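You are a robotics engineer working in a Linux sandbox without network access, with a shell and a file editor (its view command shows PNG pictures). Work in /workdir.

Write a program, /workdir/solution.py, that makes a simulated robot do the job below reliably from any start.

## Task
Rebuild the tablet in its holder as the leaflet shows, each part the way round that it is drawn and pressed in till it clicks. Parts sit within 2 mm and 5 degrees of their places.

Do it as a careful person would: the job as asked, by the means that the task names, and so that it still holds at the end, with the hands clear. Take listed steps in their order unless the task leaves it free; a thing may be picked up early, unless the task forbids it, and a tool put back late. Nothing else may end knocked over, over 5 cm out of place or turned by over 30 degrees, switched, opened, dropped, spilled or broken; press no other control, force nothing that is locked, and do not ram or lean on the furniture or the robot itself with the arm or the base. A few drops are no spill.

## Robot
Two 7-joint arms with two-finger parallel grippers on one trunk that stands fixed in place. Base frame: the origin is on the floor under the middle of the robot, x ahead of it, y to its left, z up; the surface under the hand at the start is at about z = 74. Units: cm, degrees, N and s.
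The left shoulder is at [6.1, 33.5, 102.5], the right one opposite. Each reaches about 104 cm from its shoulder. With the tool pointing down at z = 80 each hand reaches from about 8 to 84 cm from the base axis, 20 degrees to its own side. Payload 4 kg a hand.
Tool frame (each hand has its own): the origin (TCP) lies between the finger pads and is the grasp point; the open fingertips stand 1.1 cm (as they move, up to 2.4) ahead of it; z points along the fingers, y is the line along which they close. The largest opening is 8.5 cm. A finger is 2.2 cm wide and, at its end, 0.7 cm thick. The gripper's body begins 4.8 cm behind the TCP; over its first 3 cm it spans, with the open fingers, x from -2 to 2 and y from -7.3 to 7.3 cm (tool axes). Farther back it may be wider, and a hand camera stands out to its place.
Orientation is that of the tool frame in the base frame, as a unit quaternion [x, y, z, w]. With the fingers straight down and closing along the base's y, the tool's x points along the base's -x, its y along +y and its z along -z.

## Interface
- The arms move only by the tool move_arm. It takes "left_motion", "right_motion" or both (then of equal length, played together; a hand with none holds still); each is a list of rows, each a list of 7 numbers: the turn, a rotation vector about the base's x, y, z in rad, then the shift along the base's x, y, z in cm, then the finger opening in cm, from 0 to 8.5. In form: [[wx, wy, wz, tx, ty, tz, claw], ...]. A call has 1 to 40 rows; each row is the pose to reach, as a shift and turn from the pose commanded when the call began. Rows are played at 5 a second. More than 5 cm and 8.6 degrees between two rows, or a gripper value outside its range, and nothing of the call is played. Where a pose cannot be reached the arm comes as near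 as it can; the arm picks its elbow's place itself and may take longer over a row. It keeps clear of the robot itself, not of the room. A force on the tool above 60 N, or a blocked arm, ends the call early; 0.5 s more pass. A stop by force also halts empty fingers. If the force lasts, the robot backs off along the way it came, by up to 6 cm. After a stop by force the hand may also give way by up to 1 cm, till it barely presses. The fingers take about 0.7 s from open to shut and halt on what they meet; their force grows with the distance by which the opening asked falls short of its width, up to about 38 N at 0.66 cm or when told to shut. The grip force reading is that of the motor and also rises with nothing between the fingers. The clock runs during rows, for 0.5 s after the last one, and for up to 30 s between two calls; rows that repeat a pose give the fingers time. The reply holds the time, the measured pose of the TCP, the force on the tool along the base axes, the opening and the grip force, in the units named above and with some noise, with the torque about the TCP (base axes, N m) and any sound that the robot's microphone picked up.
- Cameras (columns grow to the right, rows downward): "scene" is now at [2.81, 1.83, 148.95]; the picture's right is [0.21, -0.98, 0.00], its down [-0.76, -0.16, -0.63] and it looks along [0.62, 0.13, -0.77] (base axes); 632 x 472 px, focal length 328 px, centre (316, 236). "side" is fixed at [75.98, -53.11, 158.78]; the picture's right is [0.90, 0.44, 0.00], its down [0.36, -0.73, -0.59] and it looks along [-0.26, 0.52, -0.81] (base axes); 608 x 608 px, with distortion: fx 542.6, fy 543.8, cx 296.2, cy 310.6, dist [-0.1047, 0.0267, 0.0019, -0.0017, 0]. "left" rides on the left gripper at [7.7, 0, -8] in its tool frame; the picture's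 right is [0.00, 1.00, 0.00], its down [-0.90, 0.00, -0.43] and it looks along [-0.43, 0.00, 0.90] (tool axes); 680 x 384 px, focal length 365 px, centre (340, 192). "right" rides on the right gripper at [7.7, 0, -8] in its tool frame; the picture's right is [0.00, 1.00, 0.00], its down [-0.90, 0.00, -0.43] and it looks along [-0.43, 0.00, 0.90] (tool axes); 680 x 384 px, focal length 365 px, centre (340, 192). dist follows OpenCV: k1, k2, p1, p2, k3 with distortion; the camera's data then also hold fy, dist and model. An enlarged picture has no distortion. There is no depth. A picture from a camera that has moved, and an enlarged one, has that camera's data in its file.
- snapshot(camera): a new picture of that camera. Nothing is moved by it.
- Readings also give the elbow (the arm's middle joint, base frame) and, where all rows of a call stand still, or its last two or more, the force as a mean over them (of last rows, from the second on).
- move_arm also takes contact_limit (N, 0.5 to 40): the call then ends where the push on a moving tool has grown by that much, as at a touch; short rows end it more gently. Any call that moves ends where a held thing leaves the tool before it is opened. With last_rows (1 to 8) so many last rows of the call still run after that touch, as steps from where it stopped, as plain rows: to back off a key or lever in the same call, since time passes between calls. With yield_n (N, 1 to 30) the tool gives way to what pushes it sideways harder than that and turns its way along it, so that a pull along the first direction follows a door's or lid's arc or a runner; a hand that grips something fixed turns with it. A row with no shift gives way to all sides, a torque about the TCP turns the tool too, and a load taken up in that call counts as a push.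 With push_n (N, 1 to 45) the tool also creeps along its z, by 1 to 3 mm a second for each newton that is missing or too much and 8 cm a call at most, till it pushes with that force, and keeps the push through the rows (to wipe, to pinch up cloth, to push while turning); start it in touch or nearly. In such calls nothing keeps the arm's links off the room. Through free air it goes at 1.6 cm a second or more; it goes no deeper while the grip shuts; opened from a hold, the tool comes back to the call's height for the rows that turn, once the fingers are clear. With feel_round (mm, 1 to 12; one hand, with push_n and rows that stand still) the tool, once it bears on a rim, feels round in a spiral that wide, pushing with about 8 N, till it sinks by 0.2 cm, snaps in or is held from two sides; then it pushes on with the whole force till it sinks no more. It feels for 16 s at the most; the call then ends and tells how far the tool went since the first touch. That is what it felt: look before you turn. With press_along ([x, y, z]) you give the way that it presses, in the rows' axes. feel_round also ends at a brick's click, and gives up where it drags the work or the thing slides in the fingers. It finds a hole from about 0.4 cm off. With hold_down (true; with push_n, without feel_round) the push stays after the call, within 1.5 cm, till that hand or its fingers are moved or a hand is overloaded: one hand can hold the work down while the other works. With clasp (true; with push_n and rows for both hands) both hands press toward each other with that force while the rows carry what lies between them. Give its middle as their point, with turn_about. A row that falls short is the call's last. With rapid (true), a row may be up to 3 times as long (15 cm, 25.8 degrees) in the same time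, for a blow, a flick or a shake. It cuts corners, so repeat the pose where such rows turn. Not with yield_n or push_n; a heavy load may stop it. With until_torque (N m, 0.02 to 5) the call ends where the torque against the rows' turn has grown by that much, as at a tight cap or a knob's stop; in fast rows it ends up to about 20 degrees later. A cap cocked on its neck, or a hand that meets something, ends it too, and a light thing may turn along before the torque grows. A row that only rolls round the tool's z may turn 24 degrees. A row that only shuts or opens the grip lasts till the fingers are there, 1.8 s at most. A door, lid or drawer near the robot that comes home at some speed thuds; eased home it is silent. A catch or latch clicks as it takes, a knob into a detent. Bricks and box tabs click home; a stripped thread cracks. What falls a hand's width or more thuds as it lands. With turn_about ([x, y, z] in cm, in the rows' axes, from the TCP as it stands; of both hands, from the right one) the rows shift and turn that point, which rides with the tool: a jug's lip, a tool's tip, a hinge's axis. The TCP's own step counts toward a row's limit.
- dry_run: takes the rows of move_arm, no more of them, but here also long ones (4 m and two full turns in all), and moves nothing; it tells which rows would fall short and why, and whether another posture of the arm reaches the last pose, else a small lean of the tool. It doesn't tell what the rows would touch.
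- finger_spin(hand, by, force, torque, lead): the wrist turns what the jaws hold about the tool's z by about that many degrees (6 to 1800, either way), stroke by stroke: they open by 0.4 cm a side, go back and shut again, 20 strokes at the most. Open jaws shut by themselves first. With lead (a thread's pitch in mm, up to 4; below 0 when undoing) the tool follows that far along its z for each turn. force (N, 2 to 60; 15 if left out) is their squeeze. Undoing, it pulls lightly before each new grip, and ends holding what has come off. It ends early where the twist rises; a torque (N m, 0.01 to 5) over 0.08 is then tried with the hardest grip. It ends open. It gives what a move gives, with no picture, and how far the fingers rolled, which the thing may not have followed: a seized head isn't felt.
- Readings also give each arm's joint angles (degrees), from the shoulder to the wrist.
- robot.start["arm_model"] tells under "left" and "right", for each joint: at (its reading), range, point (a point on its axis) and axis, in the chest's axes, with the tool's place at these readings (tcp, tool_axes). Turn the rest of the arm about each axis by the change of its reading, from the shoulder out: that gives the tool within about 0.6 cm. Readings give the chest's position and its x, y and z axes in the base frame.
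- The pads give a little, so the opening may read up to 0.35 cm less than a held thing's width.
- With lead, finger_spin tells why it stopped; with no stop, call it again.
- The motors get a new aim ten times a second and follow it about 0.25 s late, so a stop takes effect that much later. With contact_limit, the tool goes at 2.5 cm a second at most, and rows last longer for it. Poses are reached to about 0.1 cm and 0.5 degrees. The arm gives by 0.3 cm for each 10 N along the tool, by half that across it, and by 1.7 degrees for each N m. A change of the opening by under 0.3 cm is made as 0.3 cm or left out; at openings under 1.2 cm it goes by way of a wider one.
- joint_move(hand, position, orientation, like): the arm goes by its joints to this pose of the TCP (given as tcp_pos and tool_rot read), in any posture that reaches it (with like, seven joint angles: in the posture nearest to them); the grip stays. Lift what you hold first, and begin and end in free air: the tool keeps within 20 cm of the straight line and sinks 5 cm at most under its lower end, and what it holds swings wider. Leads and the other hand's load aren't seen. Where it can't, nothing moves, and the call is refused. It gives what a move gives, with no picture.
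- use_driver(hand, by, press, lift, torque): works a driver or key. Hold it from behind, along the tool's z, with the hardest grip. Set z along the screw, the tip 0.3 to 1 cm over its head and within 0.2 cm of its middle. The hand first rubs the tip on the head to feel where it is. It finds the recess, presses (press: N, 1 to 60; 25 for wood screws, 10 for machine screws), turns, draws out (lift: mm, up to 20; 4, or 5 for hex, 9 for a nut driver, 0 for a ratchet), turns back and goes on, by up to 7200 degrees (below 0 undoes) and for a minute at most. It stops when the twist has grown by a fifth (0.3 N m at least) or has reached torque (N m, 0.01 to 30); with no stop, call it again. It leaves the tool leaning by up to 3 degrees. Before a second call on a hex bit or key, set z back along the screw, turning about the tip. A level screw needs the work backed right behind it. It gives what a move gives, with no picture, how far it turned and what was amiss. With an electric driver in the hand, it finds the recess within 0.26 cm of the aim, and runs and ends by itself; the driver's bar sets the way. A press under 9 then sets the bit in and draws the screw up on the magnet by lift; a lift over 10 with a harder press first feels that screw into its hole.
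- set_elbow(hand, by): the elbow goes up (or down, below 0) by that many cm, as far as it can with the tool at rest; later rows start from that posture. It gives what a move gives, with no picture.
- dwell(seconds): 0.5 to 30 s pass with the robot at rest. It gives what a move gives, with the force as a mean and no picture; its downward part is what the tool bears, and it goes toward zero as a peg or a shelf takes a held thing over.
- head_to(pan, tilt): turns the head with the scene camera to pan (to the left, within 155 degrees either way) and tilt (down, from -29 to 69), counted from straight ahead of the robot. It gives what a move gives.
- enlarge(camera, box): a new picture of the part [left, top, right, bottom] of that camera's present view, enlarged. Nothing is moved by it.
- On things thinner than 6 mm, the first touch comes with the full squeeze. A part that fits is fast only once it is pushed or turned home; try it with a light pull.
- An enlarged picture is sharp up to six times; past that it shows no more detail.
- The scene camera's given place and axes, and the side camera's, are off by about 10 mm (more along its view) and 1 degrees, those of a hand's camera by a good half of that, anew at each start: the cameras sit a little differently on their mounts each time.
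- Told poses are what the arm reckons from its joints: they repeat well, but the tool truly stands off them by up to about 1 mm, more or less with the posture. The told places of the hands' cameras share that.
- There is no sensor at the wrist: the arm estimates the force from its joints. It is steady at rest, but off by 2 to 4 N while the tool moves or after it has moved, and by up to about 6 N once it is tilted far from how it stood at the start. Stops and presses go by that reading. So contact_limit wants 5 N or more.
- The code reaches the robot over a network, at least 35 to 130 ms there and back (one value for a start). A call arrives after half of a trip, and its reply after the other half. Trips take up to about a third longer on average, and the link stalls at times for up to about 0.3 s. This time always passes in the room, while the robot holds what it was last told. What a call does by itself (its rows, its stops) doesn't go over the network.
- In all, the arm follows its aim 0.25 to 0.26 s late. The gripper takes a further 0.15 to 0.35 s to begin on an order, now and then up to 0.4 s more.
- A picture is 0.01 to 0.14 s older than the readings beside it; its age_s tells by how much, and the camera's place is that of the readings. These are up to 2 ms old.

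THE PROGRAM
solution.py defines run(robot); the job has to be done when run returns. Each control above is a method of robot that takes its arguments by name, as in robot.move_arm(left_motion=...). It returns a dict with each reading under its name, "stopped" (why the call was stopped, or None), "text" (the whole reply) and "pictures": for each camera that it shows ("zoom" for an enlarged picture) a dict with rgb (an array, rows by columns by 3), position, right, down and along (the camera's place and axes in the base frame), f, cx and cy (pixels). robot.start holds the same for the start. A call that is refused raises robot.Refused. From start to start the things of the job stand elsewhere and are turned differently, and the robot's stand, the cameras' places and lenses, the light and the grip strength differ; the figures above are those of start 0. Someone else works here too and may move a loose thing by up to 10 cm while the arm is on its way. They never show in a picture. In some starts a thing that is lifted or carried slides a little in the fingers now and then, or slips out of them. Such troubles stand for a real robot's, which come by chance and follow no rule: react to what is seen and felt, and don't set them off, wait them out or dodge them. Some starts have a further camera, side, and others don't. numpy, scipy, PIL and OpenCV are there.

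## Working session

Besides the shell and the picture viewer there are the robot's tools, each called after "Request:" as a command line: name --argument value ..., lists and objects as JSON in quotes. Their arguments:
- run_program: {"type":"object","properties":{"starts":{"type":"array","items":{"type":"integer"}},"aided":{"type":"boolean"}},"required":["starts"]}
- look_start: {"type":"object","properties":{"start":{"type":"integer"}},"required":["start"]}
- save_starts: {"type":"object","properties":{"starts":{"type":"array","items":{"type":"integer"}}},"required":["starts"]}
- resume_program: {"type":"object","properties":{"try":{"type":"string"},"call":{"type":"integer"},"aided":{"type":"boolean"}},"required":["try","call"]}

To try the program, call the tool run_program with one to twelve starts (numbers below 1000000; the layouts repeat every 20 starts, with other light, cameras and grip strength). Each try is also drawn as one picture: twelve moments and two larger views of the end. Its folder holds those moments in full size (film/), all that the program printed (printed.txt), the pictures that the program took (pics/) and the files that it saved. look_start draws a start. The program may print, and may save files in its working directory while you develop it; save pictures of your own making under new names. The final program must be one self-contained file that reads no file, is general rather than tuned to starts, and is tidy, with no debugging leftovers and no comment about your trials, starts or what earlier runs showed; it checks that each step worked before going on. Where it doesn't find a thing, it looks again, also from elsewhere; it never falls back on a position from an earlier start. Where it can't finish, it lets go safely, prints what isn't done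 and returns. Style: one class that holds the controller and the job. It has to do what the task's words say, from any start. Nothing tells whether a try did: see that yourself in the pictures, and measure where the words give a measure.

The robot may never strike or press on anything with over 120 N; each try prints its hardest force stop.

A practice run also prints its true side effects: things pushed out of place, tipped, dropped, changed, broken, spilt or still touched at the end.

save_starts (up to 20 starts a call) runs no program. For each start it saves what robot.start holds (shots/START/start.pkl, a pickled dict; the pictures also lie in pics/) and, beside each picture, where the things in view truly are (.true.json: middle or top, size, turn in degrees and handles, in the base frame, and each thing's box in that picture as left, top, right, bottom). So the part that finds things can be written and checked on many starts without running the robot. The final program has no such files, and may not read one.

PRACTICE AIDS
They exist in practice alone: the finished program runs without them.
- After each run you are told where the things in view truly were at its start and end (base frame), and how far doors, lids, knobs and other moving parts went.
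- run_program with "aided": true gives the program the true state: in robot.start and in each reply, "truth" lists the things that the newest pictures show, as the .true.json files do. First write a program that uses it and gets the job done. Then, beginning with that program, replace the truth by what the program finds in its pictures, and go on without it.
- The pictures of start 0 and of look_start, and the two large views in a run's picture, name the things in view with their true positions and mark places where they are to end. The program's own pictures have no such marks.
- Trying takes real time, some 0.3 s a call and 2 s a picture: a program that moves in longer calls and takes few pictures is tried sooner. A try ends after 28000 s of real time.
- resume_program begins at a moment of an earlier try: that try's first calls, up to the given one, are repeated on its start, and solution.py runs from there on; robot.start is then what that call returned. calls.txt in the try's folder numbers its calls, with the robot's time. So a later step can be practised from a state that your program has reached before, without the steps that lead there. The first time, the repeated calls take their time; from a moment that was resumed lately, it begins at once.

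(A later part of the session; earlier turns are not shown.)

```bash
cd /workdir && cat src/b_zparts.py
```

```text
# ---------------------------------------------------------------- the tablet and its parts

def part(name, shapes, span=360, across="uv", low=-0.05, clear=0.3, presses=((0, 0),), spread=0.0,
         foot=0.0, likeness=0.72):
    """A kind of part, and how it is handled.

    span: the turn after which it looks the same; across: the axes along which the jaws may close;
    low: the fingertips' height over its foot when they hold it; clear: their height over its base when
    they let go; presses: where to press it in; spread: the opening for drawing it along by its top;
    likeness: the least match of its edges that counts as finding it.
    """
    return Record(name=name, shapes=shapes, edges=edges_of(shapes), span=span, across=across, low=low,
                  clear=clear, presses=presses, spread=spread, foot=foot, likeness=likeness,
                  half=shapes[0].half, height=max(shape.top for shape in shapes))


def covers(thing, pose, place, margin):
    """Whether a place is within a margin of a thing's footprint."""
    return outside(thing.shapes[0], carry_points(inverse(pose), place)[:2]) < margin


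def lies_of(thing):
    """The ways in which a part can lie, each as a kind of its own: face up, face down, and on an edge."""
    body, (width, depth), height = thing.shapes[0], 2 * thing.half, thing.height
    back = box(0, 0, width, depth, height, body.colour, body.corner, height - body.top)
    edges = [box(0, 0, length, body.top, tall, body.colour, 0, 0) for length, tall in {(width, depth), (depth, width)}
             if body.top > 0.15 * tall and length < 8]
    return [thing, part(thing.name, [back], min(thing.span, 180), "vu" if depth < width else "uv"),
            *[part(thing.name, [edge], 180, "u") for edge in edges]]


def fit_upright(view, thing, pose, reach, spread):
    """The pose and match of a part that is face up."""
    if thing is SPEAKER:  # its holes would pass for edges, and its outline is lost against a dark rim
        return fit([without_dots(view, pose[:3, 3], 0.15)], inner_edges(thing), pose, reach, spread)
    return fit([view], thing.edges, pose, reach, spread)


def turned_round(view, thing, pose, match):
    """Whether a picture shows a part some quarter turns away from the pose that was fitted to it."""
    if match > 0.9 or len(thing.shapes) == 1:
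        return False
    merit = match + markings([view], thing, pose)
    others = (fit_upright(view, thing, pose @ turn(z=angle), 0.55, [1, 1, 0, 0, 0, 10])
              for angle in range(90, thing.span, 90))
    return any(its + markings([view], thing, other) > merit + 0.15 for other, its in others)


def candidates(view, thing, place, radius):
    """Guesses at a part round a place, lying any way up or leaning on something, as (lie, score, pose)."""
    lies, slopes = lies_of(thing), [turn(*45 * turn(z=angle)[:3, 0]) for angle in range(0, 360, 45)]
    if thing is COVER:
        lies, slopes = [thing], []
    level = [(lie, *entry) for lie in lies for entry in search([view], lie.shapes, place, radius, lie.span)[:2]]
    leaning = [(thing, *search([view], thing.shapes, place, 1.4 * radius, thing.span, slope)[0]) for slope in slopes]
    return [entry for entry in level + sorted(leaning, key=lambda entry: -entry[1])[:2] if entry[1] > 0.3]


def block_round(thing, pose):
    """The upright block that a tilted part fills, with some room below it, and that block's pose."""
    corners = carry_points(inverse(levelled(pose)) @ pose, corners_of(thing, 0))
    low, high = corners.min(0) - (0, 0, 0.3), corners.max(0)
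    width, depth, height = high - low
    block = part(thing.name, [box(0, 0, width, depth, (height + thing.height + 0.3) / 2, GREY)])
    return block, levelled(pose) @ shift(*(low + high)[:2] / 2, low[2])


BOARD = part("main board", [
    box(0, 0, 11.2, 2.6, 0.12, GREEN, 0.1), box(4.3, 0, 0.8, 1.6, 0.35, CREAM),
    box(-2.6, 0, 3.03, 1.63, 0.4, GOLD), box(-2.6, 0, 2.7, 1.3, 0.41, DARK),
    box(1.4, 0, 1.83, 1.63, 0.4, GOLD), box(1.4, 0, 1.5, 1.3, 0.41, DARK)],
    across="v", low=-0.3, clear=0.42, presses=((-0.4, 0), (-2.6, 0), (1.4, 0)), spread=3.3)
WIDE_SHIELD = part("wide shield", shield_shapes(3.4), 180, clear=0.36)
SMALL_SHIELD = part("small shield", shield_shapes(2.2), 180, "v", clear=0.36)
LARGE_CAMERA = part("large camera", camera_shapes(1.4, 0.48, 0.6, SILVER), 90, "u", 0.02)
SMALL_CAMERA = part("small camera", camera_shapes(1.0, 0.4, 0.5, GOLD), 90, "u")
MOTOR = part("vibration motor", [disc(0, 0, 0.6, 0.4, SILVER, 0), disc(0, 0, 0.42, 0.4, RED)], 1)
READER = part("card reader", [
    box(0, 0, 2.23, 1.43, 0.28, CREAM, 0.1, 0), box(0, 0, 2.02, 1.22, 0.38, SILVER),
    *[box(u, v, 0.5, 0.14, 0.4, DARK) for u in (-0.5, 0.5) for v in (-0.26, 0.26)]], 180, "v", -0.17)
ANTENNA = part("antenna", [
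    box(0, 0, 2.4, 0.9, 0.4, ORANGE, 0.1, 0), *[box(0.3 * k, 0, 0.13, 0.66, 0.4, GOLD) for k in range(-3, 4)]],
    180, "v")
CHARGER = part("charging board", [
    box(0, 0, 2.4, 2.0, 0.12, BLUE, 0.1), box(-0.6, 0, 0.7, 1.9, 0.46, DARK),
    box(0.73, 0, 0.84, 0.84, 0.42, SILVER, 0.1)], across="v", low=-0.25)
SOCKET = part("headphone socket", [
    box(0, 0, 1.6, 1.2, 0.55, BLUE, 0.1, 0), box(0.52, 0, 0.48, 1.08, 0.55, SILVER),
    *[box(u, 0, 0.16, 0.28, 0.55, GOLD) for u in (-0.6, -0.3, 0)]], low=0.08, clear=0.44)
SPEAKER = part("loudspeaker", [
    box(0, 0, 2.2, 3.0, 0.6, DARK, 0.25, 0), box(0, 0, 1.8, 2.6, 0.6, GREY, 0.25)], 180, "u", 0.12, 0.44)
BATTERY = part("battery", [
    box(0, 0, 5.42, 7.42, 0.46, DARK, 0.1, 0.04), box(0, 3.22, 5.26, 0.82, 0.5, GOLD),
    box(0, -2.52, 3.0, 1.22, 0.5, SILVER)],
    across="u", low=0.0, clear=0.54, presses=((0, 0), (0, 2), (0, -2)), spread=3.3)
PLATE = part("white plate", [
    box(0, 0, 9.0, 2.6, 0.4, CREAM, 0.3, 0), *[box(0.4 * k, 0, 0.12, 1.8, 0.4, GREY) for k in range(-3, 4)]],
    180, "v", clear=0.25, presses=((0, 0), (-3, 0), (3, 0)), spread=6.0)
WINDOW = part("camera window", [
    box(0, 0, 2.0, 2.0, 0.4, SILVER, 0.4, 0), disc(0, 0, 0.7, 0.4, BLACK)], 90, clear=0.25)
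COVER = part("back cover", [  # its origin lies on its upper face
    box(0, 0, 20.36, 12.56, -0.05, TEAL, 0.9), disc(-8, 4.4, 0.6, 0, DARK), box(0, -2.2, 8.8, 2.4, 0, (55, 105, 92))],
    presses=((0, 0.6), (-5, 1), (5, 1)), spread=8.5, foot=-0.65, likeness=0.55)
for ribbed in (ANTENNA, PLATE):  # evenly spaced ribs would also match one rib further on
    ribbed.edges = edges_of([*ribbed.shapes[:2], ribbed.shapes[-1]])
THICKNESS, NEAR_EDGE, FAR_EDGE = 0.65, np.array([0, -6.1, -0.65]), np.array([0, 6.28, -0.5])

POCKETS = [(BOARD, -0.8, 4.2), (LARGE_CAMERA, -8, 4.4), (SMALL_CAMERA, 6, 4.5), (MOTOR, -8, -0.5),
           (READER, -8, 1.9), (ANTENNA, 8, -0.9), (CHARGER, 8.2, 1.6), (SOCKET, 8.4, 4.5),
           (SPEAKER, -8, -3.8), (SPEAKER, 8, -3.8), (BATTERY, -3.1, -1.5), (BATTERY, 3.1, -1.5)]
FLOOR = box(0, 0, 19.8, 12.0, 0, (150, 152, 152), 0.6)
TRACES = [box(u, -0.7, 0.25, 6.0, 0, ORANGE) for u in (-6.4, 6.4)]
MARKS = [box(u, v, 0.53, 0.28, 0, GOLD) for _, u, v in POCKETS]
SCREWS = [disc(u, v, 0.15, 0.02, (230, 230, 230))
          for u, v in ((-6.6, 1), (-9.3, 0.4), (-6.6, -5.2), (0, -5.6), (6.6, -5.2), (6.4, 3), (9.4, 3.3))]
TABLET = part("tablet", [
    box(0, 0, 21.2, 13.4, 0, ORANGE), box(0, 0, 20.4, 12.6, 0.37, DARK, 0.9), FLOOR, *TRACES,
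    *[box(u, v, *(2 * p.half + rim), 0, colour) for p, u, v in POCKETS for rim, colour in ((0.3, DARK), (0, GREY))],
    *MARKS])
TABLET.edges = edges_of([FLOOR, *TRACES, *MARKS, *SCREWS])[len(edges_of([FLOOR])):]
TABLET.edges = TABLET.edges[(abs(abs(TABLET.edges[:, 0]) - 6.4) > 0.1) | (abs(TABLET.edges[:, 4]) < 0.99)]

# The leaflet's steps: a part, what it goes into, and its place there.
STEPS = [(thing, TABLET, shift(u, v)) for thing, u, v in POCKETS]
STEPS[1:1] = [(WIDE_SHIELD, BOARD, shift(-2.6, 0, 0.12)), (SMALL_SHIELD, BOARD, shift(1.4, 0, 0.12))]
STEPS += [(COVER, TABLET, shift(z=0.87)), (PLATE, COVER, shift(0, -2.2)), (WINDOW, COVER, shift(-8, 4.4))]
KINDS = list({thing.name: thing for thing, _, _ in STEPS}.values())

STAND, PEDESTAL, MAT, TABLE = 1.3, -0.45, -1.37, -1.95  # where loose parts lie, from the tablet's floor
DETENT = 0.1                                # a part lies this high in its place until it is pressed in
```

Request:
run_program --starts '[76,77,78,79,80,81,82,83,84,85]'

```text
start 76: the program ran to its end; ended at 1078 s after 781 calls; force stops 0; side effects: none; picture: runs/044_start76/film.png
truly, at the start (base frame, cm): main board middle [62.3, 39.1, 75.7], turned -101.0 degrees; large camera middle [59.4, -9.0, 75.8], turned -110.0 degrees; small camera middle [50.8, -18.1, 75.8], turned -110.0 degrees; card reader middle [54.5, -25.1, 75.7], turned -14.0 degrees; vibration motor middle [47.1, -11.1, 75.7], turned -105.0 degrees; headphone socket middle [54.0, -7.4, 75.8], turned -104.0 degrees; charging board middle [45.4, -16.5, 75.7], turned -105.0 degrees; antenna module middle [57.8, -14.4, 75.7], turned -17.0 degrees; loudspeaker middle [48.7, -5.7, 75.8], turned -106.0 degrees; loudspeaker middle [43.8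, -21.8, 75.8], turned -104.0 degrees; tablet battery middle [54.8, 45.5, 75.7], turned -100.0 degrees; tablet battery middle [52.9, 36.1, 75.7], turned -100.0 degrees; wide shield middle [56.1, -19.7, 75.7], turned -16.0 degrees; small shield middle [49.1, -23.5, 75.7], turned -110.0 degrees; back cover middle [71.1, -23.8, 77.0], turned -89.0 degrees; camera window middle [52.4, -12.7, 75.7], turned -109.0 degrees
truly, at the end (base frame, cm): main board middle [64.2, 12.8, 76.2], turned -90.0 degrees; large camera middle [64.4, 20.0, 76.3], turned -89.0 degrees; small camera middle [64.5, 6.0, 76.2], turned -90.0 degrees; card reader middle [61.9, 20.0, 76.2], turned -90.0 degrees; vibration motor middle [59.5, 20.0, 76.2], turned -89.0 degrees; headphone socket middle [64.5, 3.6, 76.2], turned -91.0 degrees; charging board middle [61.6, 3.8, 76.2], turned -90.0 degrees; antenna module middle [59.1, 4.0, 76.2], turned -90.0 degrees; loudspeaker middle [56.2, 20.0, 76.3], turned -90.0 degrees; loudspeaker middle [56.2, 4.0, 76.3], turned -90.0 degrees; tablet battery middle [58.5, 8.9, 76.2], turned -90.0 degrees; tablet battery middle [58.5, 15.1, 76.2], turned -90.0 degrees; wide shield middle [64.2, 15.4, 76.3], turned -90.0 degrees; small shield middle [64.2, 11.4, 76.3], turned -90.0 degrees; back cover middle [60.0, 12.0, 76.6], turned -90.0 degrees; camera window middle [64.4, 20.0, 77.0], turned -90.0 degrees
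card reader: the left arm stopped: stopped in row 2 (left hand): the held thing left the tool; the commanded pose is now the measured one
battery: the left arm stopped: stopped in row 4 (left hand): the held thing left the tool; the commanded pose is now the measured one
battery: the left arm stopped: stopped in row 4 (left hand): the held thing left the tool; the commanded pose is now the measured one
The tablet is rebuilt.

start 77: the program ran to its end; ended at 1014 s after 764 calls; force stops 0; side effects: none; picture: runs/044_start77/film.png
truly, at the start (base frame, cm): main board middle [63.4, 33.2, 75.7], turned -102.0 degrees; large camera middle [65.9, -15.3, 75.8], turned -126.0 degrees; small camera middle [55.1, -21.6, 75.8], turned -126.0 degrees; card reader middle [56.7, -29.3, 75.7], turned -30.0 degrees; vibration motor middle [53.4, -13.9, 75.7], turned -121.0 degrees; headphone socket middle [61.2, -12.2, 75.8], turned -120.0 degrees; charging board middle [50.4, -18.5, 75.7], turned -121.0 degrees; antenna module middle [62.8, -20.0, 75.7], turned -34.0 degrees; loudspeaker middle [56.5, -9.2, 75.8], turned -122.0 degrees; loudspeaker middle [47.3, -23.2, 75.8], turned -120.0 degrees; tablet battery middle [56.1, 39.8, 75.7], turned -101.0 degrees; tablet battery middle [54.0, 30.4, 75.7], turned -101.0 degrees; wide shield middle [59.8, -24.6, 75.7], turned -32.0 degrees; small shield middle [52.0, -26.3, 75.7], turned -126.0 degrees; back cover middle [79.1, -18.5, 77.0], turned -92.0 degrees; camera window middle [58.1, -16.9, 75.7], turned -126.0 degrees
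truly, at the end (base frame, cm): main board middle [69.2, 7.8, 76.2], turned -90.0 degrees; large camera middle [69.4, 15.0, 76.3], turned -90.0 degrees; small camera middle [69.5, 1.0, 76.2], turned -90.0 degrees; card reader middle [66.9, 15.0, 76.2], turned -89.0 degrees; headphone socket middle [69.5, -1.4, 76.2], turned -90.0 degrees; antenna module middle [64.1, -1.0, 76.2], turned -90.0 degrees; loudspeaker middle [61.2, 15.0, 76.3], turned -90.0 degrees; tablet battery middle [63.5, 3.9, 76.2], turned -90.0 degrees; tablet battery middle [63.5, 10.1, 76.2], turned -90.0 degrees; wide shield middle [69.2, 10.4, 76.3], turned -90.0 degrees; small shield middle [69.2, 6.4, 76.3], turned -90.0 degrees; back cover middle [65.0, 7.0, 76.6], turned -90.0 degrees; camera window middle [69.5, 15.0, 77.0], turned -90.0 degrees; stand plate middle [62.8, 7.0, 77.0], turned -90.0 degrees; parts board middle [55.4, 35.0, 74.7], turned -102.0 degrees; parts board middle [56.6, -19.3, 74.9], turned -123.0 degrees
The tablet is rebuilt.

start 78: the program ran to its end; ended at 1042 s after 761 calls; force stops 0; side effects: none; picture: runs/044_start78/film.png
truly, at the start (base frame, cm): main board middle [69.4, 29.7, 75.7], turned -98.0 degrees; large camera middle [67.0, -20.6, 75.8], turned -91.0 degrees; small camera middle [61.8, -31.9, 75.8], turned -91.0 degrees; card reader middle [67.5, -37.4, 75.7], turned 5.0 degrees; vibration motor middle [56.0, -26.5, 75.7], turned -87.0 degrees; headphone socket middle [61.4, -20.7, 75.8], turned -86.0 degrees; charging board middle [56.2, -32.1, 75.7], turned -87.0 degrees; antenna module middle [67.2, -26.2, 75.7], turned 1.0 degrees; loudspeaker middle [55.8, -20.9, 75.8], turned -87.0 degrees; loudspeaker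 middle [56.3, -37.7, 75.8], turned -85.0 degrees; tablet battery middle [61.5, 35.6, 75.7], turned -97.0 degrees; tablet battery middle [60.2, 26.1, 75.7], turned -97.0 degrees; wide shield middle [67.4, -31.8, 75.7], turned 2.0 degrees; small shield middle [61.9, -37.5, 75.7], turned -91.0 degrees; back cover middle [80.5, -29.5, 77.0], turned -79.0 degrees; camera window middle [61.6, -26.3, 75.7], turned -91.0 degrees
truly, at the end (base frame, cm): main board middle [64.2, 2.8, 76.2], turned -90.0 degrees; large camera middle [64.4, 10.0, 76.3], turned -90.0 degrees; small camera middle [64.5, -4.0, 76.2], turned -90.0 degrees; card reader middle [61.9, 10.0, 76.2], turned -90.0 degrees; vibration motor middle [59.5, 10.0, 76.2], turned -91.0 degrees; headphone socket middle [64.5, -6.4, 76.2], turned -90.0 degrees; charging board middle [61.6, -6.2, 76.2], turned -90.0 degrees; antenna module middle [59.1, -6.0, 76.2], turned -90.0 degrees; loudspeaker middle [56.2, -6.0, 76.3], turned -90.0 degrees; loudspeaker middle [56.2, 10.0, 76.3], turned -90.0 degrees; tablet battery middle [58.5, -1.1, 76.2], turned -90.0 degrees; tablet battery middle [58.5, 5.1, 76.2], turned -90.0 degrees; wide shield middle [64.2, 5.4, 76.3], turned -90.0 degrees; small shield middle [64.2, 1.4, 76.3], turned -91.0 degrees; back cover middle [60.0, 2.0, 76.6], turned -90.0 degrees; camera window middle [64.4, 10.0, 77.0], turned -89.0 degrees
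The tablet is rebuilt.

start 79: the program ran to its end; ended at 961 s after 741 calls; force stops 0; side effects: none; picture: runs/044_start79/film.png
truly, at the start (base frame, cm): main board middle [65.3, 39.6, 75.7], turned -63.0 degrees; large camera middle [60.6, -13.7, 75.8], turned -90.0 degrees; small camera middle [55.7, -25.2, 75.8], turned -90.0 degrees; card reader middle [61.6, -30.5, 75.7], turned 6.0 degrees; vibration motor middle [49.8, -19.9, 75.7], turned -85.0 degrees; headphone socket middle [55.0, -14.0, 75.8], turned -84.0 degrees; charging board middle [50.1, -25.5, 75.7], turned -85.0 degrees; antenna module middle [60.9, -19.3, 75.7], turned 3.0 degrees; loudspeaker middle [49.5, -14.3, 75.8], turned -86.0 degrees; loudspeaker middle [50.4, -31.1, 75.8], turned -84.0 degrees; tablet battery middle [55.4, 40.0, 75.7], turned -62.0 degrees; tablet battery middle [59.7, 31.5, 75.7], turned -62.0 degrees; wide shield middle [61.3, -24.9, 75.7], turned 4.0 degrees; small shield middle [56.0, -30.8, 75.7], turned -90.0 degrees; back cover middle [84.3, -13.9, 77.0], turned -73.0 degrees; camera window middle [55.4, -19.6, 75.7], turned -89.0 degrees
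truly, at the end (base frame, cm): main board middle [64.2, 7.8, 76.2], turned -90.0 degrees; large camera middle [64.4, 15.0, 76.3], turned -90.0 degrees; small camera middle [64.5, 1.0, 76.2], turned -90.0 degrees; card reader middle [61.9, 15.0, 76.2], turned -90.0 degrees; vibration motor middle [59.5, 15.0, 76.2], turned -81.0 degrees; headphone socket middle [64.5, -1.4, 76.2], turned -91.0 degrees; charging board middle [61.6, -1.2, 76.2], turned -90.0 degrees; antenna module middle [59.1, -1.0, 76.2], turned -90.0 degrees; loudspeaker middle [56.2, -1.0, 76.3], turned -90.0 degrees; loudspeaker middle [56.2, 15.0, 76.3], turned -90.0 degrees; tablet battery middle [58.5, 3.9, 76.2], turned -90.0 degrees; tablet battery middle [58.5, 10.1, 76.2], turned -90.0 degrees; wide shield middle [64.2, 10.4, 76.3], turned -90.0 degrees; small shield middle [64.2, 6.4, 76.3], turned -90.0 degrees; back cover middle [60.0, 7.0, 76.6], turned -90.0 degrees; camera window middle [64.4, 15.0, 77.0], turned -90.0 degrees
The tablet is rebuilt.

start 80: the program ran to its end; ended at 985 s after 742 calls; force stops 0; side effects: none; picture: runs/044_start80/film.png
truly, at the start (base frame, cm): main board middle [59.0, 38.5, 75.7], turned -80.0 degrees; large camera middle [65.0, -5.4, 75.8], turned -91.0 degrees; small camera middle [59.6, -16.7, 75.8], turned -92.0 degrees; card reader middle [65.4, -22.2, 75.7], turned 5.0 degrees; vibration motor middle [53.9, -11.3, 75.7], turned -87.0 degrees; headphone socket middle [59.4, -5.5, 75.8], turned -86.0 degrees; charging board middle [54.0, -16.9, 75.7], turned -87.0 degrees; antenna module middle [65.1, -11.0, 75.7], turned 1.0 degrees; loudspeaker middle [53.8, -5.7, 75.8], turned -88.0 degrees; loudspeaker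 middle [54.2, -22.5, 75.8], turned -85.0 degrees; tablet battery middle [49.7, 41.8, 75.7], turned -79.0 degrees; tablet battery middle [51.3, 32.3, 75.7], turned -79.0 degrees; wide shield middle [65.2, -16.6, 75.7], turned 2.0 degrees; small shield middle [59.8, -22.3, 75.7], turned -92.0 degrees; back cover middle [82.5, -14.1, 77.0], turned -96.0 degrees; camera window middle [59.5, -11.1, 75.7], turned -91.0 degrees
truly, at the end (base frame, cm): main board middle [64.2, 12.8, 76.2], turned -90.0 degrees; small camera middle [64.5, 6.0, 76.2], turned -91.0 degrees; card reader middle [61.9, 20.0, 76.2], turned -90.0 degrees; vibration motor middle [59.5, 20.0, 76.2], turned -93.0 degrees; headphone socket middle [64.5, 3.6, 76.2], turned -90.0 degrees; charging board middle [61.6, 3.8, 76.2], turned -91.0 degrees; antenna module middle [59.1, 4.0, 76.2], turned -90.0 degrees; loudspeaker middle [56.2, 4.0, 76.3], turned -90.0 degrees; loudspeaker middle [56.2, 20.0, 76.3], turned -91.0 degrees; tablet battery middle [58.5, 8.9, 76.2], turned -90.0 degrees; tablet battery middle [58.5, 15.1, 76.2], turned -90.0 degrees; wide shield middle [64.2, 15.4, 76.3], turned -89.0 degrees; small shield middle [64.2, 11.4, 76.3], turned -90.0 degrees; back cover middle [60.0, 12.0, 76.6], turned -90.0 degrees; camera window middle [64.4, 20.0, 77.0], turned -90.0 degrees; stand plate middle [57.8, 12.0, 77.0], turned -90.0 degrees
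The tablet is rebuilt.

start 81: the program ran to its end; ended at 1015 s after 746 calls; force stops 0; side effects: none; picture: runs/044_start81/film.png
truly, at the start (base frame, cm): main board middle [66.3, 23.0, 75.7], turned -91.0 degrees; large camera middle [59.7, -21.0, 75.8], turned -83.0 degrees; small camera middle [56.1, -33.0, 75.8], turned -83.0 degrees; card reader middle [62.6, -37.5, 75.7], turned 13.0 degrees; vibration motor middle [49.6, -28.5, 75.7], turned -78.0 degrees; headphone socket middle [54.1, -22.0, 75.8], turned -77.0 degrees; charging board middle [50.6, -34.0, 75.7], turned -78.0 degrees; antenna module middle [60.7, -26.5, 75.7], turned 10.0 degrees; loudspeaker middle [48.6, -23.0, 75.8], turned -79.0 degrees; loudspeaker middle [51.6, -39.5, 75.8], turned -77.0 degrees; tablet battery middle [57.8, 28.0, 75.7], turned -90.0 degrees; tablet battery middle [57.6, 18.4, 75.7], turned -90.0 degrees; wide shield middle [61.6, -32.0, 75.7], turned 11.0 degrees; small shield middle [57.1, -38.5, 75.7], turned -83.0 degrees; back cover middle [78.3, -28.9, 77.0], turned -114.0 degrees; camera window middle [55.1, -27.5, 75.7], turned -82.0 degrees
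truly, at the end (base frame, cm): main board middle [69.2, -2.2, 76.2], turned -90.0 degrees; large camera middle [69.4, 5.0, 76.3], turned -90.0 degrees; small camera middle [69.5, -9.0, 76.2], turned -90.0 degrees; card reader middle [66.9, 5.0, 76.2], turned -91.0 degrees; vibration motor middle [64.5, 5.0, 76.2], turned -116.0 degrees; headphone socket middle [69.5, -11.4, 76.2], turned -89.0 degrees; charging board middle [66.6, -11.2, 76.2], turned -90.0 degrees; antenna module middle [64.1, -11.0, 76.2], turned -90.0 degrees; loudspeaker middle [61.2, -11.0, 76.3], turned -90.0 degrees; loudspeaker middle [61.2, 5.0, 76.3], turned -90.0 degrees; tablet battery middle [63.5, -6.1, 76.2], turned -90.0 degrees; tablet battery middle [63.5, 0.1, 76.2], turned -90.0 degrees; wide shield middle [69.2, 0.4, 76.3], turned -90.0 degrees; small shield middle [69.2, -3.6, 76.3], turned -90.0 degrees; back cover middle [65.0, -3.0, 76.6], turned -90.0 degrees; camera window middle [69.4, 5.0, 77.0], turned -90.0 degrees
The tablet is rebuilt.

start 82: the program ran to its end; ended at 956 s after 726 calls; force stops 0; side effects: none; picture: runs/044_start82/film.png
truly, at the start (base frame, cm): main board middle [60.8, 27.7, 75.7], turned -87.0 degrees; large camera middle [58.1, -18.1, 75.8], turned -100.0 degrees; small camera middle [51.1, -28.5, 75.8], turned -100.0 degrees; card reader middle [56.0, -34.8, 75.7], turned -4.0 degrees; vibration motor middle [46.3, -22.2, 75.7], turned -96.0 degrees; headphone socket middle [52.6, -17.4, 75.8], turned -95.0 degrees; charging board middle [45.6, -27.8, 75.7], turned -96.0 degrees; antenna module middle [57.4, -23.7, 75.7], turned -8.0 degrees; loudspeaker middle [47.0, -16.7, 75.8], turned -96.0 degrees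; loudspeaker middle [44.9, -33.3, 75.8], turned -94.0 degrees; tablet battery middle [52.0, 32.1, 75.7], turned -86.0 degrees; tablet battery middle [52.4, 22.5, 75.7], turned -86.0 degrees; wide shield middle [56.7, -29.2, 75.7], turned -7.0 degrees; small shield middle [50.4, -34.1, 75.7], turned -100.0 degrees; back cover middle [82.1, -26.7, 77.0], turned -102.0 degrees; camera window middle [51.9, -23.0, 75.7], turned -100.0 degrees
truly, at the end (base frame, cm): main board middle [64.2, 2.8, 76.2], turned -90.0 degrees; large camera middle [64.4, 10.0, 76.3], turned -90.0 degrees; small camera middle [64.5, -4.0, 76.2], turned -89.0 degrees; card reader middle [61.9, 10.0, 76.2], turned -90.0 degrees; vibration motor middle [59.5, 10.0, 76.2], turned -90.0 degrees; headphone socket middle [64.5, -6.4, 76.2], turned -90.0 degrees; charging board middle [61.6, -6.2, 76.2], turned -88.0 degrees; antenna module middle [59.1, -6.0, 76.2], turned -90.0 degrees; loudspeaker middle [56.2, 10.0, 76.3], turned -90.0 degrees; loudspeaker middle [56.2, -6.0, 76.3], turned -90.0 degrees; tablet battery middle [58.5, -1.1, 76.2], turned -90.0 degrees; tablet battery middle [58.5, 5.1, 76.2], turned -90.0 degrees; wide shield middle [64.2, 5.4, 76.3], turned -90.0 degrees; small shield middle [64.2, 1.4, 76.3], turned -90.0 degrees; back cover middle [60.0, 2.0, 76.6], turned -90.0 degrees; camera window middle [64.4, 10.0, 77.0], turned -90.0 degrees
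The tablet is rebuilt.

start 83: the program ran to its end; ended at 993 s after 749 calls; force stops 0; side effects: none; picture: runs/044_start83/film.png
truly, at the start (base frame, cm): main board middle [68.0, 34.3, 75.7], turned -115.0 degrees; large camera middle [71.6, -17.3, 75.8], turned -115.0 degrees; small camera middle [62.2, -25.5, 75.8], turned -115.0 degrees; card reader middle [65.3, -32.8, 75.7], turned -19.0 degrees; vibration motor middle [59.1, -18.3, 75.7], turned -110.0 degrees; headphone socket middle [66.4, -15.2, 75.8], turned -109.0 degrees; charging board middle [57.0, -23.4, 75.7], turned -110.0 degrees; antenna module middle [69.5, -22.5, 75.7], turned -23.0 degrees; loudspeaker middle [61.2, -13.1, 75.8], turned -111.0 degrees; loudspeaker middle [54.9, -28.6, 75.8], turned -109.0 degrees; tablet battery middle [62.3, 42.3, 75.7], turned -114.0 degrees; tablet battery middle [58.2, 33.6, 75.7], turned -114.0 degrees; wide shield middle [67.4, -27.6, 75.7], turned -21.0 degrees; small shield middle [60.1, -30.7, 75.7], turned -115.0 degrees; back cover middle [86.9, -15.6, 77.0], turned -90.0 degrees; camera window middle [64.3, -20.4, 75.7], turned -115.0 degrees
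truly, at the end (base frame, cm): main board middle [69.2, 7.9, 76.2], turned -90.0 degrees; large camera middle [69.4, 15.1, 76.3], turned -90.0 degrees; small camera middle [69.5, 1.1, 76.2], turned -91.0 degrees; card reader middle [66.9, 15.1, 76.2], turned -90.0 degrees; vibration motor middle [64.5, 15.1, 76.2], turned -89.0 degrees; headphone socket middle [69.5, -1.3, 76.2], turned -91.0 degrees; charging board middle [66.6, -1.1, 76.2], turned -91.0 degrees; antenna module middle [64.1, -0.9, 76.2], turned -90.0 degrees; loudspeaker middle [61.2, 15.1, 76.3], turned -90.0 degrees; loudspeaker middle [61.2, -0.9, 76.3], turned -90.0 degrees; tablet battery middle [63.5, 4.0, 76.2], turned -90.0 degrees; tablet battery middle [63.5, 10.2, 76.2], turned -90.0 degrees; wide shield middle [69.2, 10.5, 76.3], turned -90.0 degrees; small shield middle [69.2, 6.5, 76.3], turned -89.0 degrees; back cover middle [65.0, 7.1, 76.6], turned -90.0 degrees; camera window middle [69.4, 15.1, 77.0], turned -90.0 degrees
The tablet is rebuilt.

start 84: the program ran to its end; ended at 937 s after 717 calls; force stops 0; side effects: none; picture: runs/044_start84/film.png
truly, at the start (base frame, cm): main board middle [67.8, 30.0, 75.7], turned -75.0 degrees; large camera middle [50.1, -20.5, 75.8], turned -62.0 degrees; small camera middle [51.1, -32.9, 75.8], turned -62.0 degrees; card reader middle [58.8, -34.9, 75.7], turned 34.0 degrees; vibration motor middle [43.4, -31.0, 75.7], turned -57.0 degrees; headphone socket middle [45.3, -23.3, 75.8], turned -56.0 degrees; charging board middle [46.3, -35.8, 75.7], turned -57.0 degrees; antenna module middle [53.0, -25.3, 75.7], turned 31.0 degrees; loudspeaker middle [40.5, -26.2, 75.8], turned -58.0 degrees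; loudspeaker middle [49.2, -40.6, 75.8], turned -56.0 degrees; tablet battery middle [58.2, 32.4, 75.7], turned -74.0 degrees; tablet battery middle [60.7, 23.1, 75.7], turned -73.0 degrees; wide shield middle [55.9, -30.1, 75.7], turned 32.0 degrees; small shield middle [54.0, -37.7, 75.7], turned -62.0 degrees; back cover middle [77.6, -29.9, 77.0], turned -116.0 degrees; camera window middle [48.2, -28.1, 75.7], turned -61.0 degrees
truly, at the end (base frame, cm): main board middle [64.2, -2.2, 76.2], turned -90.0 degrees; large camera middle [64.4, 5.0, 76.3], turned -90.0 degrees; small camera middle [64.5, -9.0, 76.2], turned -87.0 degrees; card reader middle [61.9, 5.0, 76.2], turned -91.0 degrees; vibration motor middle [59.5, 5.0, 76.2], turned -91.0 degrees; headphone socket middle [64.5, -11.4, 76.2], turned -90.0 degrees; charging board middle [61.6, -11.2, 76.2], turned -89.0 degrees; antenna module middle [59.1, -11.0, 76.2], turned -90.0 degrees; loudspeaker middle [56.2, -11.0, 76.3], turned -90.0 degrees; loudspeaker middle [56.2, 5.0, 76.3], turned -90.0 degrees; tablet battery middle [58.5, -6.1, 76.2], turned -90.0 degrees; tablet battery middle [58.5, 0.1, 76.2], turned -90.0 degrees; wide shield middle [64.2, 0.4, 76.3], turned -90.0 degrees; small shield middle [64.2, -3.6, 76.3], turned -90.0 degrees; back cover middle [60.0, -3.0, 76.6], turned -90.0 degrees; camera window middle [64.4, 5.0, 77.0], turned -90.0 degrees
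The tablet is rebuilt.

start 85: the program ran to its end; ended at 1057 s after 773 calls; force stops 0; side effects: none; picture: runs/044_start85/film.png
truly, at the start (base frame, cm): main board middle [72.7, 27.3, 75.7], turned -88.0 degrees; large camera middle [68.2, -21.5, 75.8], turned -91.0 degrees; small camera middle [62.9, -32.8, 75.8], turned -92.0 degrees; card reader middle [68.6, -38.3, 75.7], turned 5.0 degrees; vibration motor middle [57.2, -27.3, 75.7], turned -87.0 degrees; headphone socket middle [62.6, -21.6, 75.8], turned -86.0 degrees; charging board middle [57.3, -32.9, 75.7], turned -87.0 degrees; antenna module middle [68.4, -27.1, 75.7], turned 1.0 degrees; loudspeaker middle [57.0, -21.7, 75.8], turned -88.0 degrees; loudspeaker middle [57.4, -38.5, 75.8], turned -85.0 degrees; tablet battery middle [64.0, 31.8, 75.7], turned -87.0 degrees; tablet battery middle [64.3, 22.2, 75.7], turned -87.0 degrees; wide shield middle [68.5, -32.7, 75.7], turned 2.0 degrees; small shield middle [63.0, -38.4, 75.7], turned -92.0 degrees; back cover middle [85.7, -28.0, 77.0], turned -85.0 degrees; camera window middle [62.8, -27.2, 75.7], turned -91.0 degrees
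truly, at the end (base frame, cm): main board middle [69.2, -2.2, 76.2], turned -90.0 degrees; large camera middle [69.4, 5.0, 76.3], turned -90.0 degrees; card reader middle [66.9, 5.0, 76.2], turned -89.0 degrees; vibration motor middle [64.5, 5.0, 76.2], turned -91.0 degrees; headphone socket middle [69.5, -11.4, 76.2], turned -92.0 degrees; charging board middle [66.6, -11.2, 76.2], turned -88.0 degrees; antenna module middle [64.1, -11.0, 76.2], turned -89.0 degrees; loudspeaker middle [61.2, -11.0, 76.3], turned -89.0 degrees; loudspeaker middle [61.2, 5.0, 76.3], turned -89.0 degrees; tablet battery middle [63.5, -6.1, 76.2], turned -90.0 degrees; tablet battery middle [63.5, 0.1, 76.2], turned -90.0 degrees; wide shield middle [69.2, 0.4, 76.3], turned -90.0 degrees; small shield middle [69.2, -3.6, 76.3], turned -90.0 degrees; back cover middle [65.0, -3.0, 76.6], turned -90.0 degrees; camera window middle [69.4, 5.0, 77.0], turned -90.0 degrees; stand plate middle [62.8, -3.0, 77.0], turned -90.0 degrees
The tablet is rebuilt.
```

```bash
cd /workdir && diff solution.py backups/solution_v10.py && echo same; ls runs/044_start81 runs/044_start81/film; ls runs/044_start81/pics | wc -l; df -h /workdir | tail -1
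```

```text
same
runs/044_start81:
calls.txt
film
film.png
pics
printed.txt
solution.py

runs/044_start81/film:
00_0s.png
01_48s.png
02_94s.png
03_121s.png
04_172s.png
05_244s.png
06_337s.png
07_466s.png
08_642s.png
09_751s.png
10_881s.png
11_1015s.png
500
/dev/vda        252G   16G   66G  19% /
```

View /workdir/runs/044_start81/film.png

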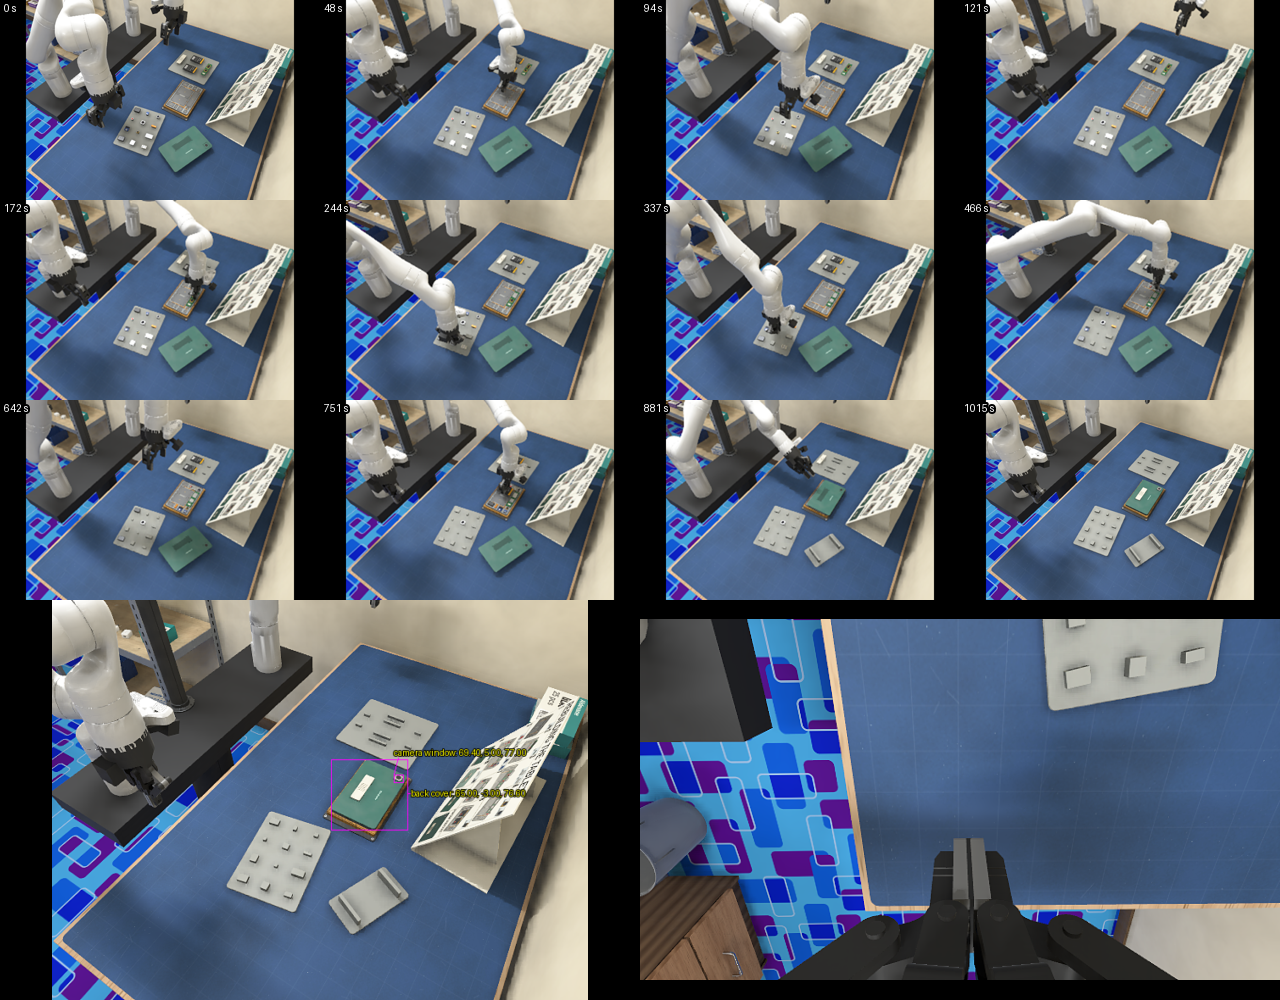

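```bash
cd /workdir && cat dev/pics.py; grep -n "" runs/044_start81/calls.txt | sed -n 300,385p | cut -c1-150
```

```text
# usage: pics.py RUNDIR COLS SCALE n n ...   (pictures of a final-build run, by call number)
import sys,glob,cv2,numpy as np
d=glob.glob('/workdir/runs/'+sys.argv[1]+'*')[0]; cols=int(sys.argv[2]); k=float(sys.argv[3]); ims=[]
for n in sys.argv[4:]:
    f=glob.glob(d+'/pics/%03d_*.png'%int(n))[0]; im=cv2.resize(cv2.imread(f),(int(680*k),int(384*k)),interpolation=cv2.INTER_AREA)
    cv2.putText(im,f.split('/')[-1][:-4],(3,14),0,0.5,(0,255,255),1); ims.append(im)
while len(ims)%cols: ims.append(ims[0]*0)
cv2.imwrite('/workdir/dev/a.png',np.vstack([np.hstack(ims[i:i+cols]) for i in range(0,len(ims),cols)]))
300:300 425.7 s move_arm
301:301 429.9 s move_arm
302:302 430.0 s enlarge
303:303 430.2 s enlarge
304:304 431.5 s move_arm
305:305 433.1 s move_arm
306:306 434.7 s move_arm
307:307 437.1 s move_arm
308:308 440.5 s move_arm
309:309 440.6 s enlarge
310:310 440.8 s enlarge
311:311 441.9 s move_arm
312:312 445.6 s move_arm
313:313 446.6 s move_arm
314:314 448.0 s move_arm
315:315 449.6 s move_arm
316:316 450.6 s move_arm
317:317 450.7 s enlarge
318:318 450.9 s enlarge
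319:319 452.1 s move_arm
320:320 455.7 s move_arm
321:321 456.9 s move_arm
322:322 458.3 s move_arm
323:323 460.1 s move_arm
324:324 461.1 s move_arm
325:325 461.2 s enlarge
326:326 461.4 s enlarge
327:327 462.6 s move_arm
328:328 466.2 s move_arm
329:329 467.6 s move_arm
330:330 469.0 s move_arm
331:331 471.0 s move_arm
332:332 472.1 s move_arm
333:333 472.1 s enlarge
334:334 472.3 s enlarge
335:335 473.8 s move_arm
336:336 477.4 s move_arm
337:337 478.8 s move_arm
338:338 480.2 s move_arm
339:339 482.4 s move_arm
340:340 483.4 s move_arm
341:341 483.5 s enlarge
342:342 483.7 s enlarge
343:343 485.6 s move_arm
344:344 487.2 s move_arm
345:345 488.6 s move_arm
346:346 489.8 s move_arm
347:347 491.0 s move_arm
348:348 492.2 s move_arm
349:349 493.4 s move_arm
350:350 494.6 s move_arm
351:351 496.2 s move_arm
352:352 497.8 s move_arm
353:353 498.9 s move_arm
354:354 498.9 s enlarge
355:355 499.1 s enlarge
356:356 503.4 s move_arm
357:357 504.4 s joint_move
358:358 507.9 s move_arm
359:359 508.1 s snapshot
360:360 510.3 s move_arm
361:361 511.5 s move_arm
362:362 511.6 s enlarge
363:363 512.9 s move_arm
364:364 513.0 s enlarge
365:365 513.9 s move_arm
366:366 515.9 s move_arm
367:367 518.0 s move_arm
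368:368 518.0 s snapshot
369:369 519.2 s move_arm
370:370 519.4 s snapshot
371:371 519.5 s enlarge
372:372 520.6 s move_arm
373:373 524.6 s move_arm
374:374 524.7 s enlarge
375:375 524.9 s enlarge
376:376 526.1 s move_arm
377:377 527.8 s move_arm
378:378 529.2 s move_arm
379:379 530.6 s move_arm
380:380 531.6 s move_arm
381:381 531.7 s enlarge
382:382 531.9 s enlarge
383:383 533.0 s move_arm
384:384 534.6 s move_arm
385:385 536.0 s move_arm
```

```bash
cd /workdir && ls runs/044_start81/pics | grep png | sed -n 95,125p | tr '\n' ' '
```

```text
264_zoom.png 270_zoom.png 271_zoom.png 280_zoom.png 281_zoom.png 285_right.png 288_zoom.png 290_zoom.png 295_right.png 297_right.png 298_zoom.png 301_zoom.png 302_zoom.png 308_zoom.png 309_zoom.png 319_zoom.png 320_zoom.png 324_right.png 327_zoom.png 330_zoom.png 334_right.png 336_right.png 337_zoom.png 340_zoom.png 341_zoom.png 348_zoom.png 349_zoom.png 356_zoom.png 357_zoom.png 364_zoom.png 365_zoom.png 
```

```bash
cd /workdir && ls runs/044_start81/pics | grep png | sed -n 126,136p | tr '\n' ' '; python3 dev/pics.py 044_start81 3 0.7 327 330 337 340 349 357 365 373 381
```

```text
373_zoom.png 374_zoom.png 381_zoom.png 382_zoom.png 395_zoom.png 396_zoom.png 400_right.png 403_zoom.png 405_zoom.png 410_right.png 412_right.png 
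```

View /workdir/dev/a.png

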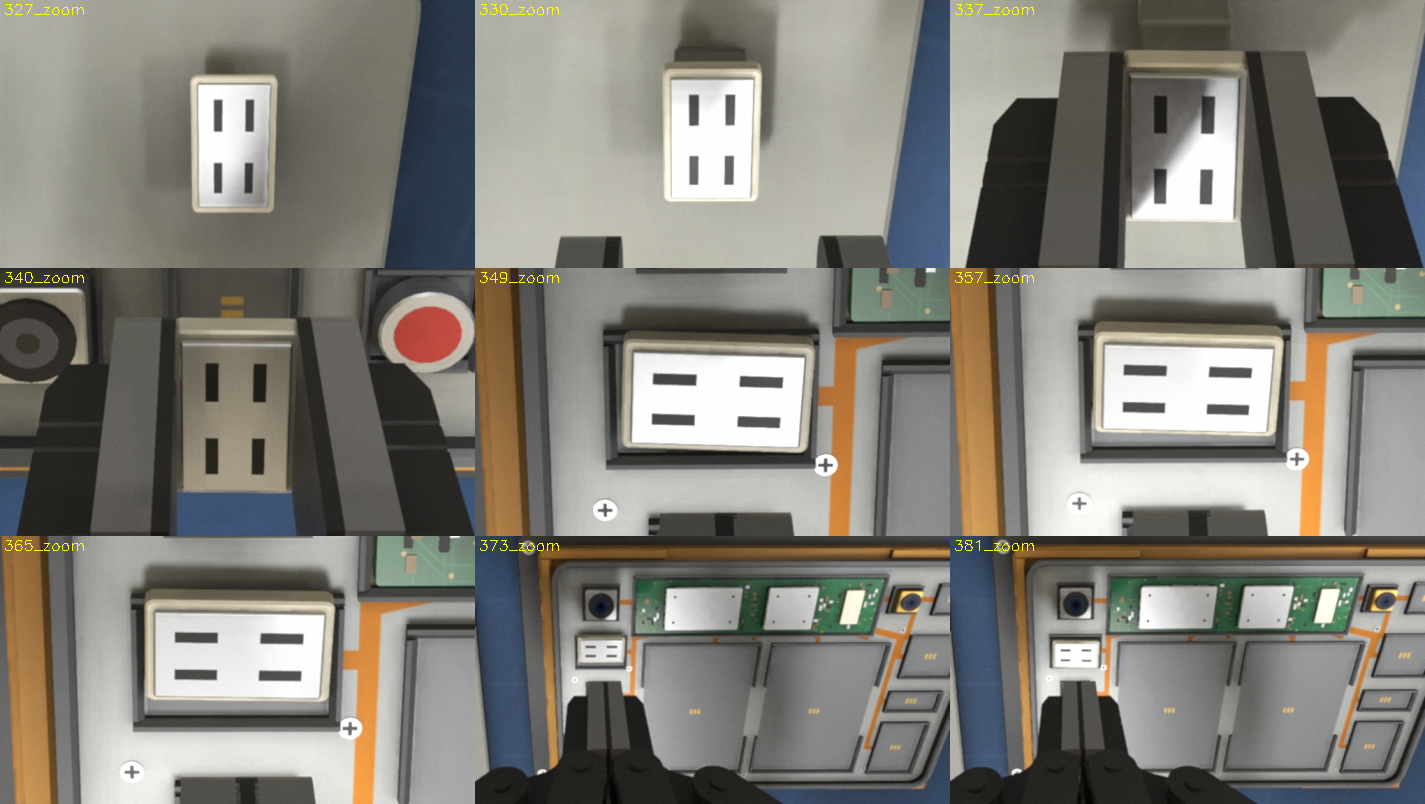

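```bash
cd /workdir && python3 dev/pics.py 044_start81 3 0.7 288 290 298 301 309 320; sed -n 255,300p runs/044_start81/calls.txt | tr '\n' ';'
```

```text
255 372.4 s enlarge;256 373.2 s move_arm;257 375.5 s move_arm;258 377.3 s move_arm;259 377.4 s snapshot;260 378.6 s move_arm;261 378.7 s snapshot;262 378.8 s enlarge;263 379.9 s move_arm;264 383.7 s move_arm;265 383.8 s enlarge;266 384.0 s enlarge;267 385.3 s move_arm;268 386.9 s move_arm;269 388.7 s move_arm;270 390.2 s move_arm;271 391.8 s move_arm;272 391.9 s enlarge;273 392.1 s enlarge;274 393.1 s move_arm;275 394.7 s move_arm;276 396.1 s move_arm;277 397.3 s move_arm;278 398.5 s move_arm;279 399.7 s move_arm;280 401.3 s move_arm;281 402.3 s move_arm;282 402.4 s enlarge;283 402.6 s enlarge;284 406.8 s move_arm;285 407.7 s joint_move;286 411.9 s move_arm;287 412.0 s snapshot;288 415.4 s move_arm;289 416.6 s move_arm;290 416.7 s enlarge;291 418.1 s move_arm;292 418.2 s enlarge;293 419.3 s move_arm;294 421.3 s move_arm;295 423.1 s move_arm;296 423.2 s snapshot;297 424.4 s move_arm;298 424.5 s snapshot;299 424.6 s enlarge;300 425.7 s move_arm;
```

View /workdir/dev/a.png

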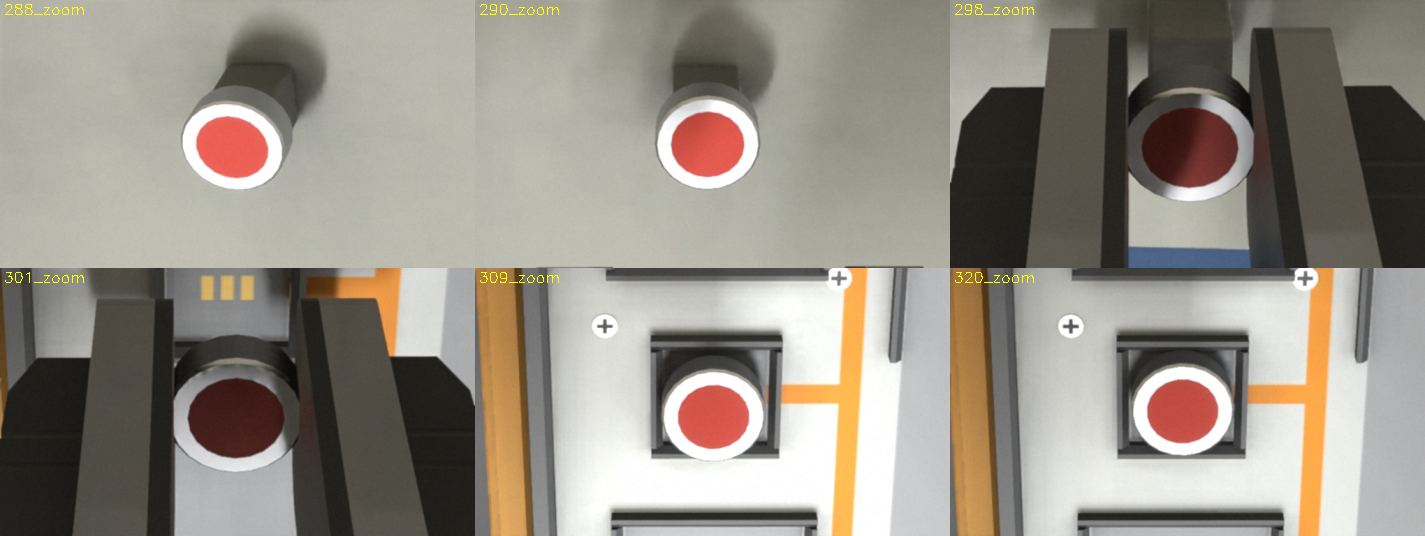

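```bash
cd /workdir && cat > dev/ends.py <<'EOF'
# usage: ends.py RUN  -> for each start: the last view of the open tablet and of the closed one
import sys,glob,cv2,numpy as np
tiles=[]
for d in sorted(glob.glob('/workdir/runs/%03d_start*'%int(sys.argv[1])),key=lambda s:int(s.split('start')[1])):
    fs=sorted(glob.glob(d+'/pics/*_zoom.png'),key=lambda f:int(f.split('/')[-1].split('_')[0]))
    def teal(f):
        im=cv2.imread(f)[::8,::8].astype(float); b,g,r=im[...,0],im[...,1],im[...,2]
        return np.mean((g>r*1.25)&(g>b*1.0))
    k=len(fs)-1
    first=[i for i in range(len(fs)-45,len(fs)) if teal(fs[i])>0.2][0]
    for f in (fs[first-2],fs[-2]):
        im=cv2.resize(cv2.imread(f),(476,269),interpolation=cv2.INTER_AREA)
        cv2.putText(im,d.split('/')[-1]+' '+f.split('/')[-1][:3],(3,14),0,0.5,(0,255,255),1); tiles.append(im)
while len(tiles)%4: tiles.append(tiles[0]*0)
cv2.imwrite('/workdir/dev/a.png',np.vstack([np.hstack(tiles[i:i+4]) for i in range(0,len(tiles),4)]))
EOF
python3 dev/ends.py 44
for r in 024 029 031 036 037 038 039 040 041 044; do n=$(ls -d runs/${r}_start* 2>/dev/null | wc -l); echo "run $r ($n starts):" $(cat runs/${r}_start*/printed.txt 2>/dev/null | grep -i "left the tool\|slipped" | sed 's/^ *[0-9.]* *//' | cut -d: -f1 | sort | uniq -c | tr '\n' ';'); done
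```

```text
run 024 (4 starts): 4 battery; 1 card reader; 1 small camera; 1 small shield;
run 029 (8 starts):
run 031 (8 starts): 1 card reader;
run 036 (8 starts):
run 037 (4 starts):
run 038 (10 starts): 1 main board; 1 wide shield;
run 039 (10 starts):
run 040 (2 starts):
run 041 (10 starts): 3 battery; 1 camera window; 5 headphone socket; 1 small camera; 1 small shield;
run 044 (10 starts): 2 battery; 1 card reader;
```

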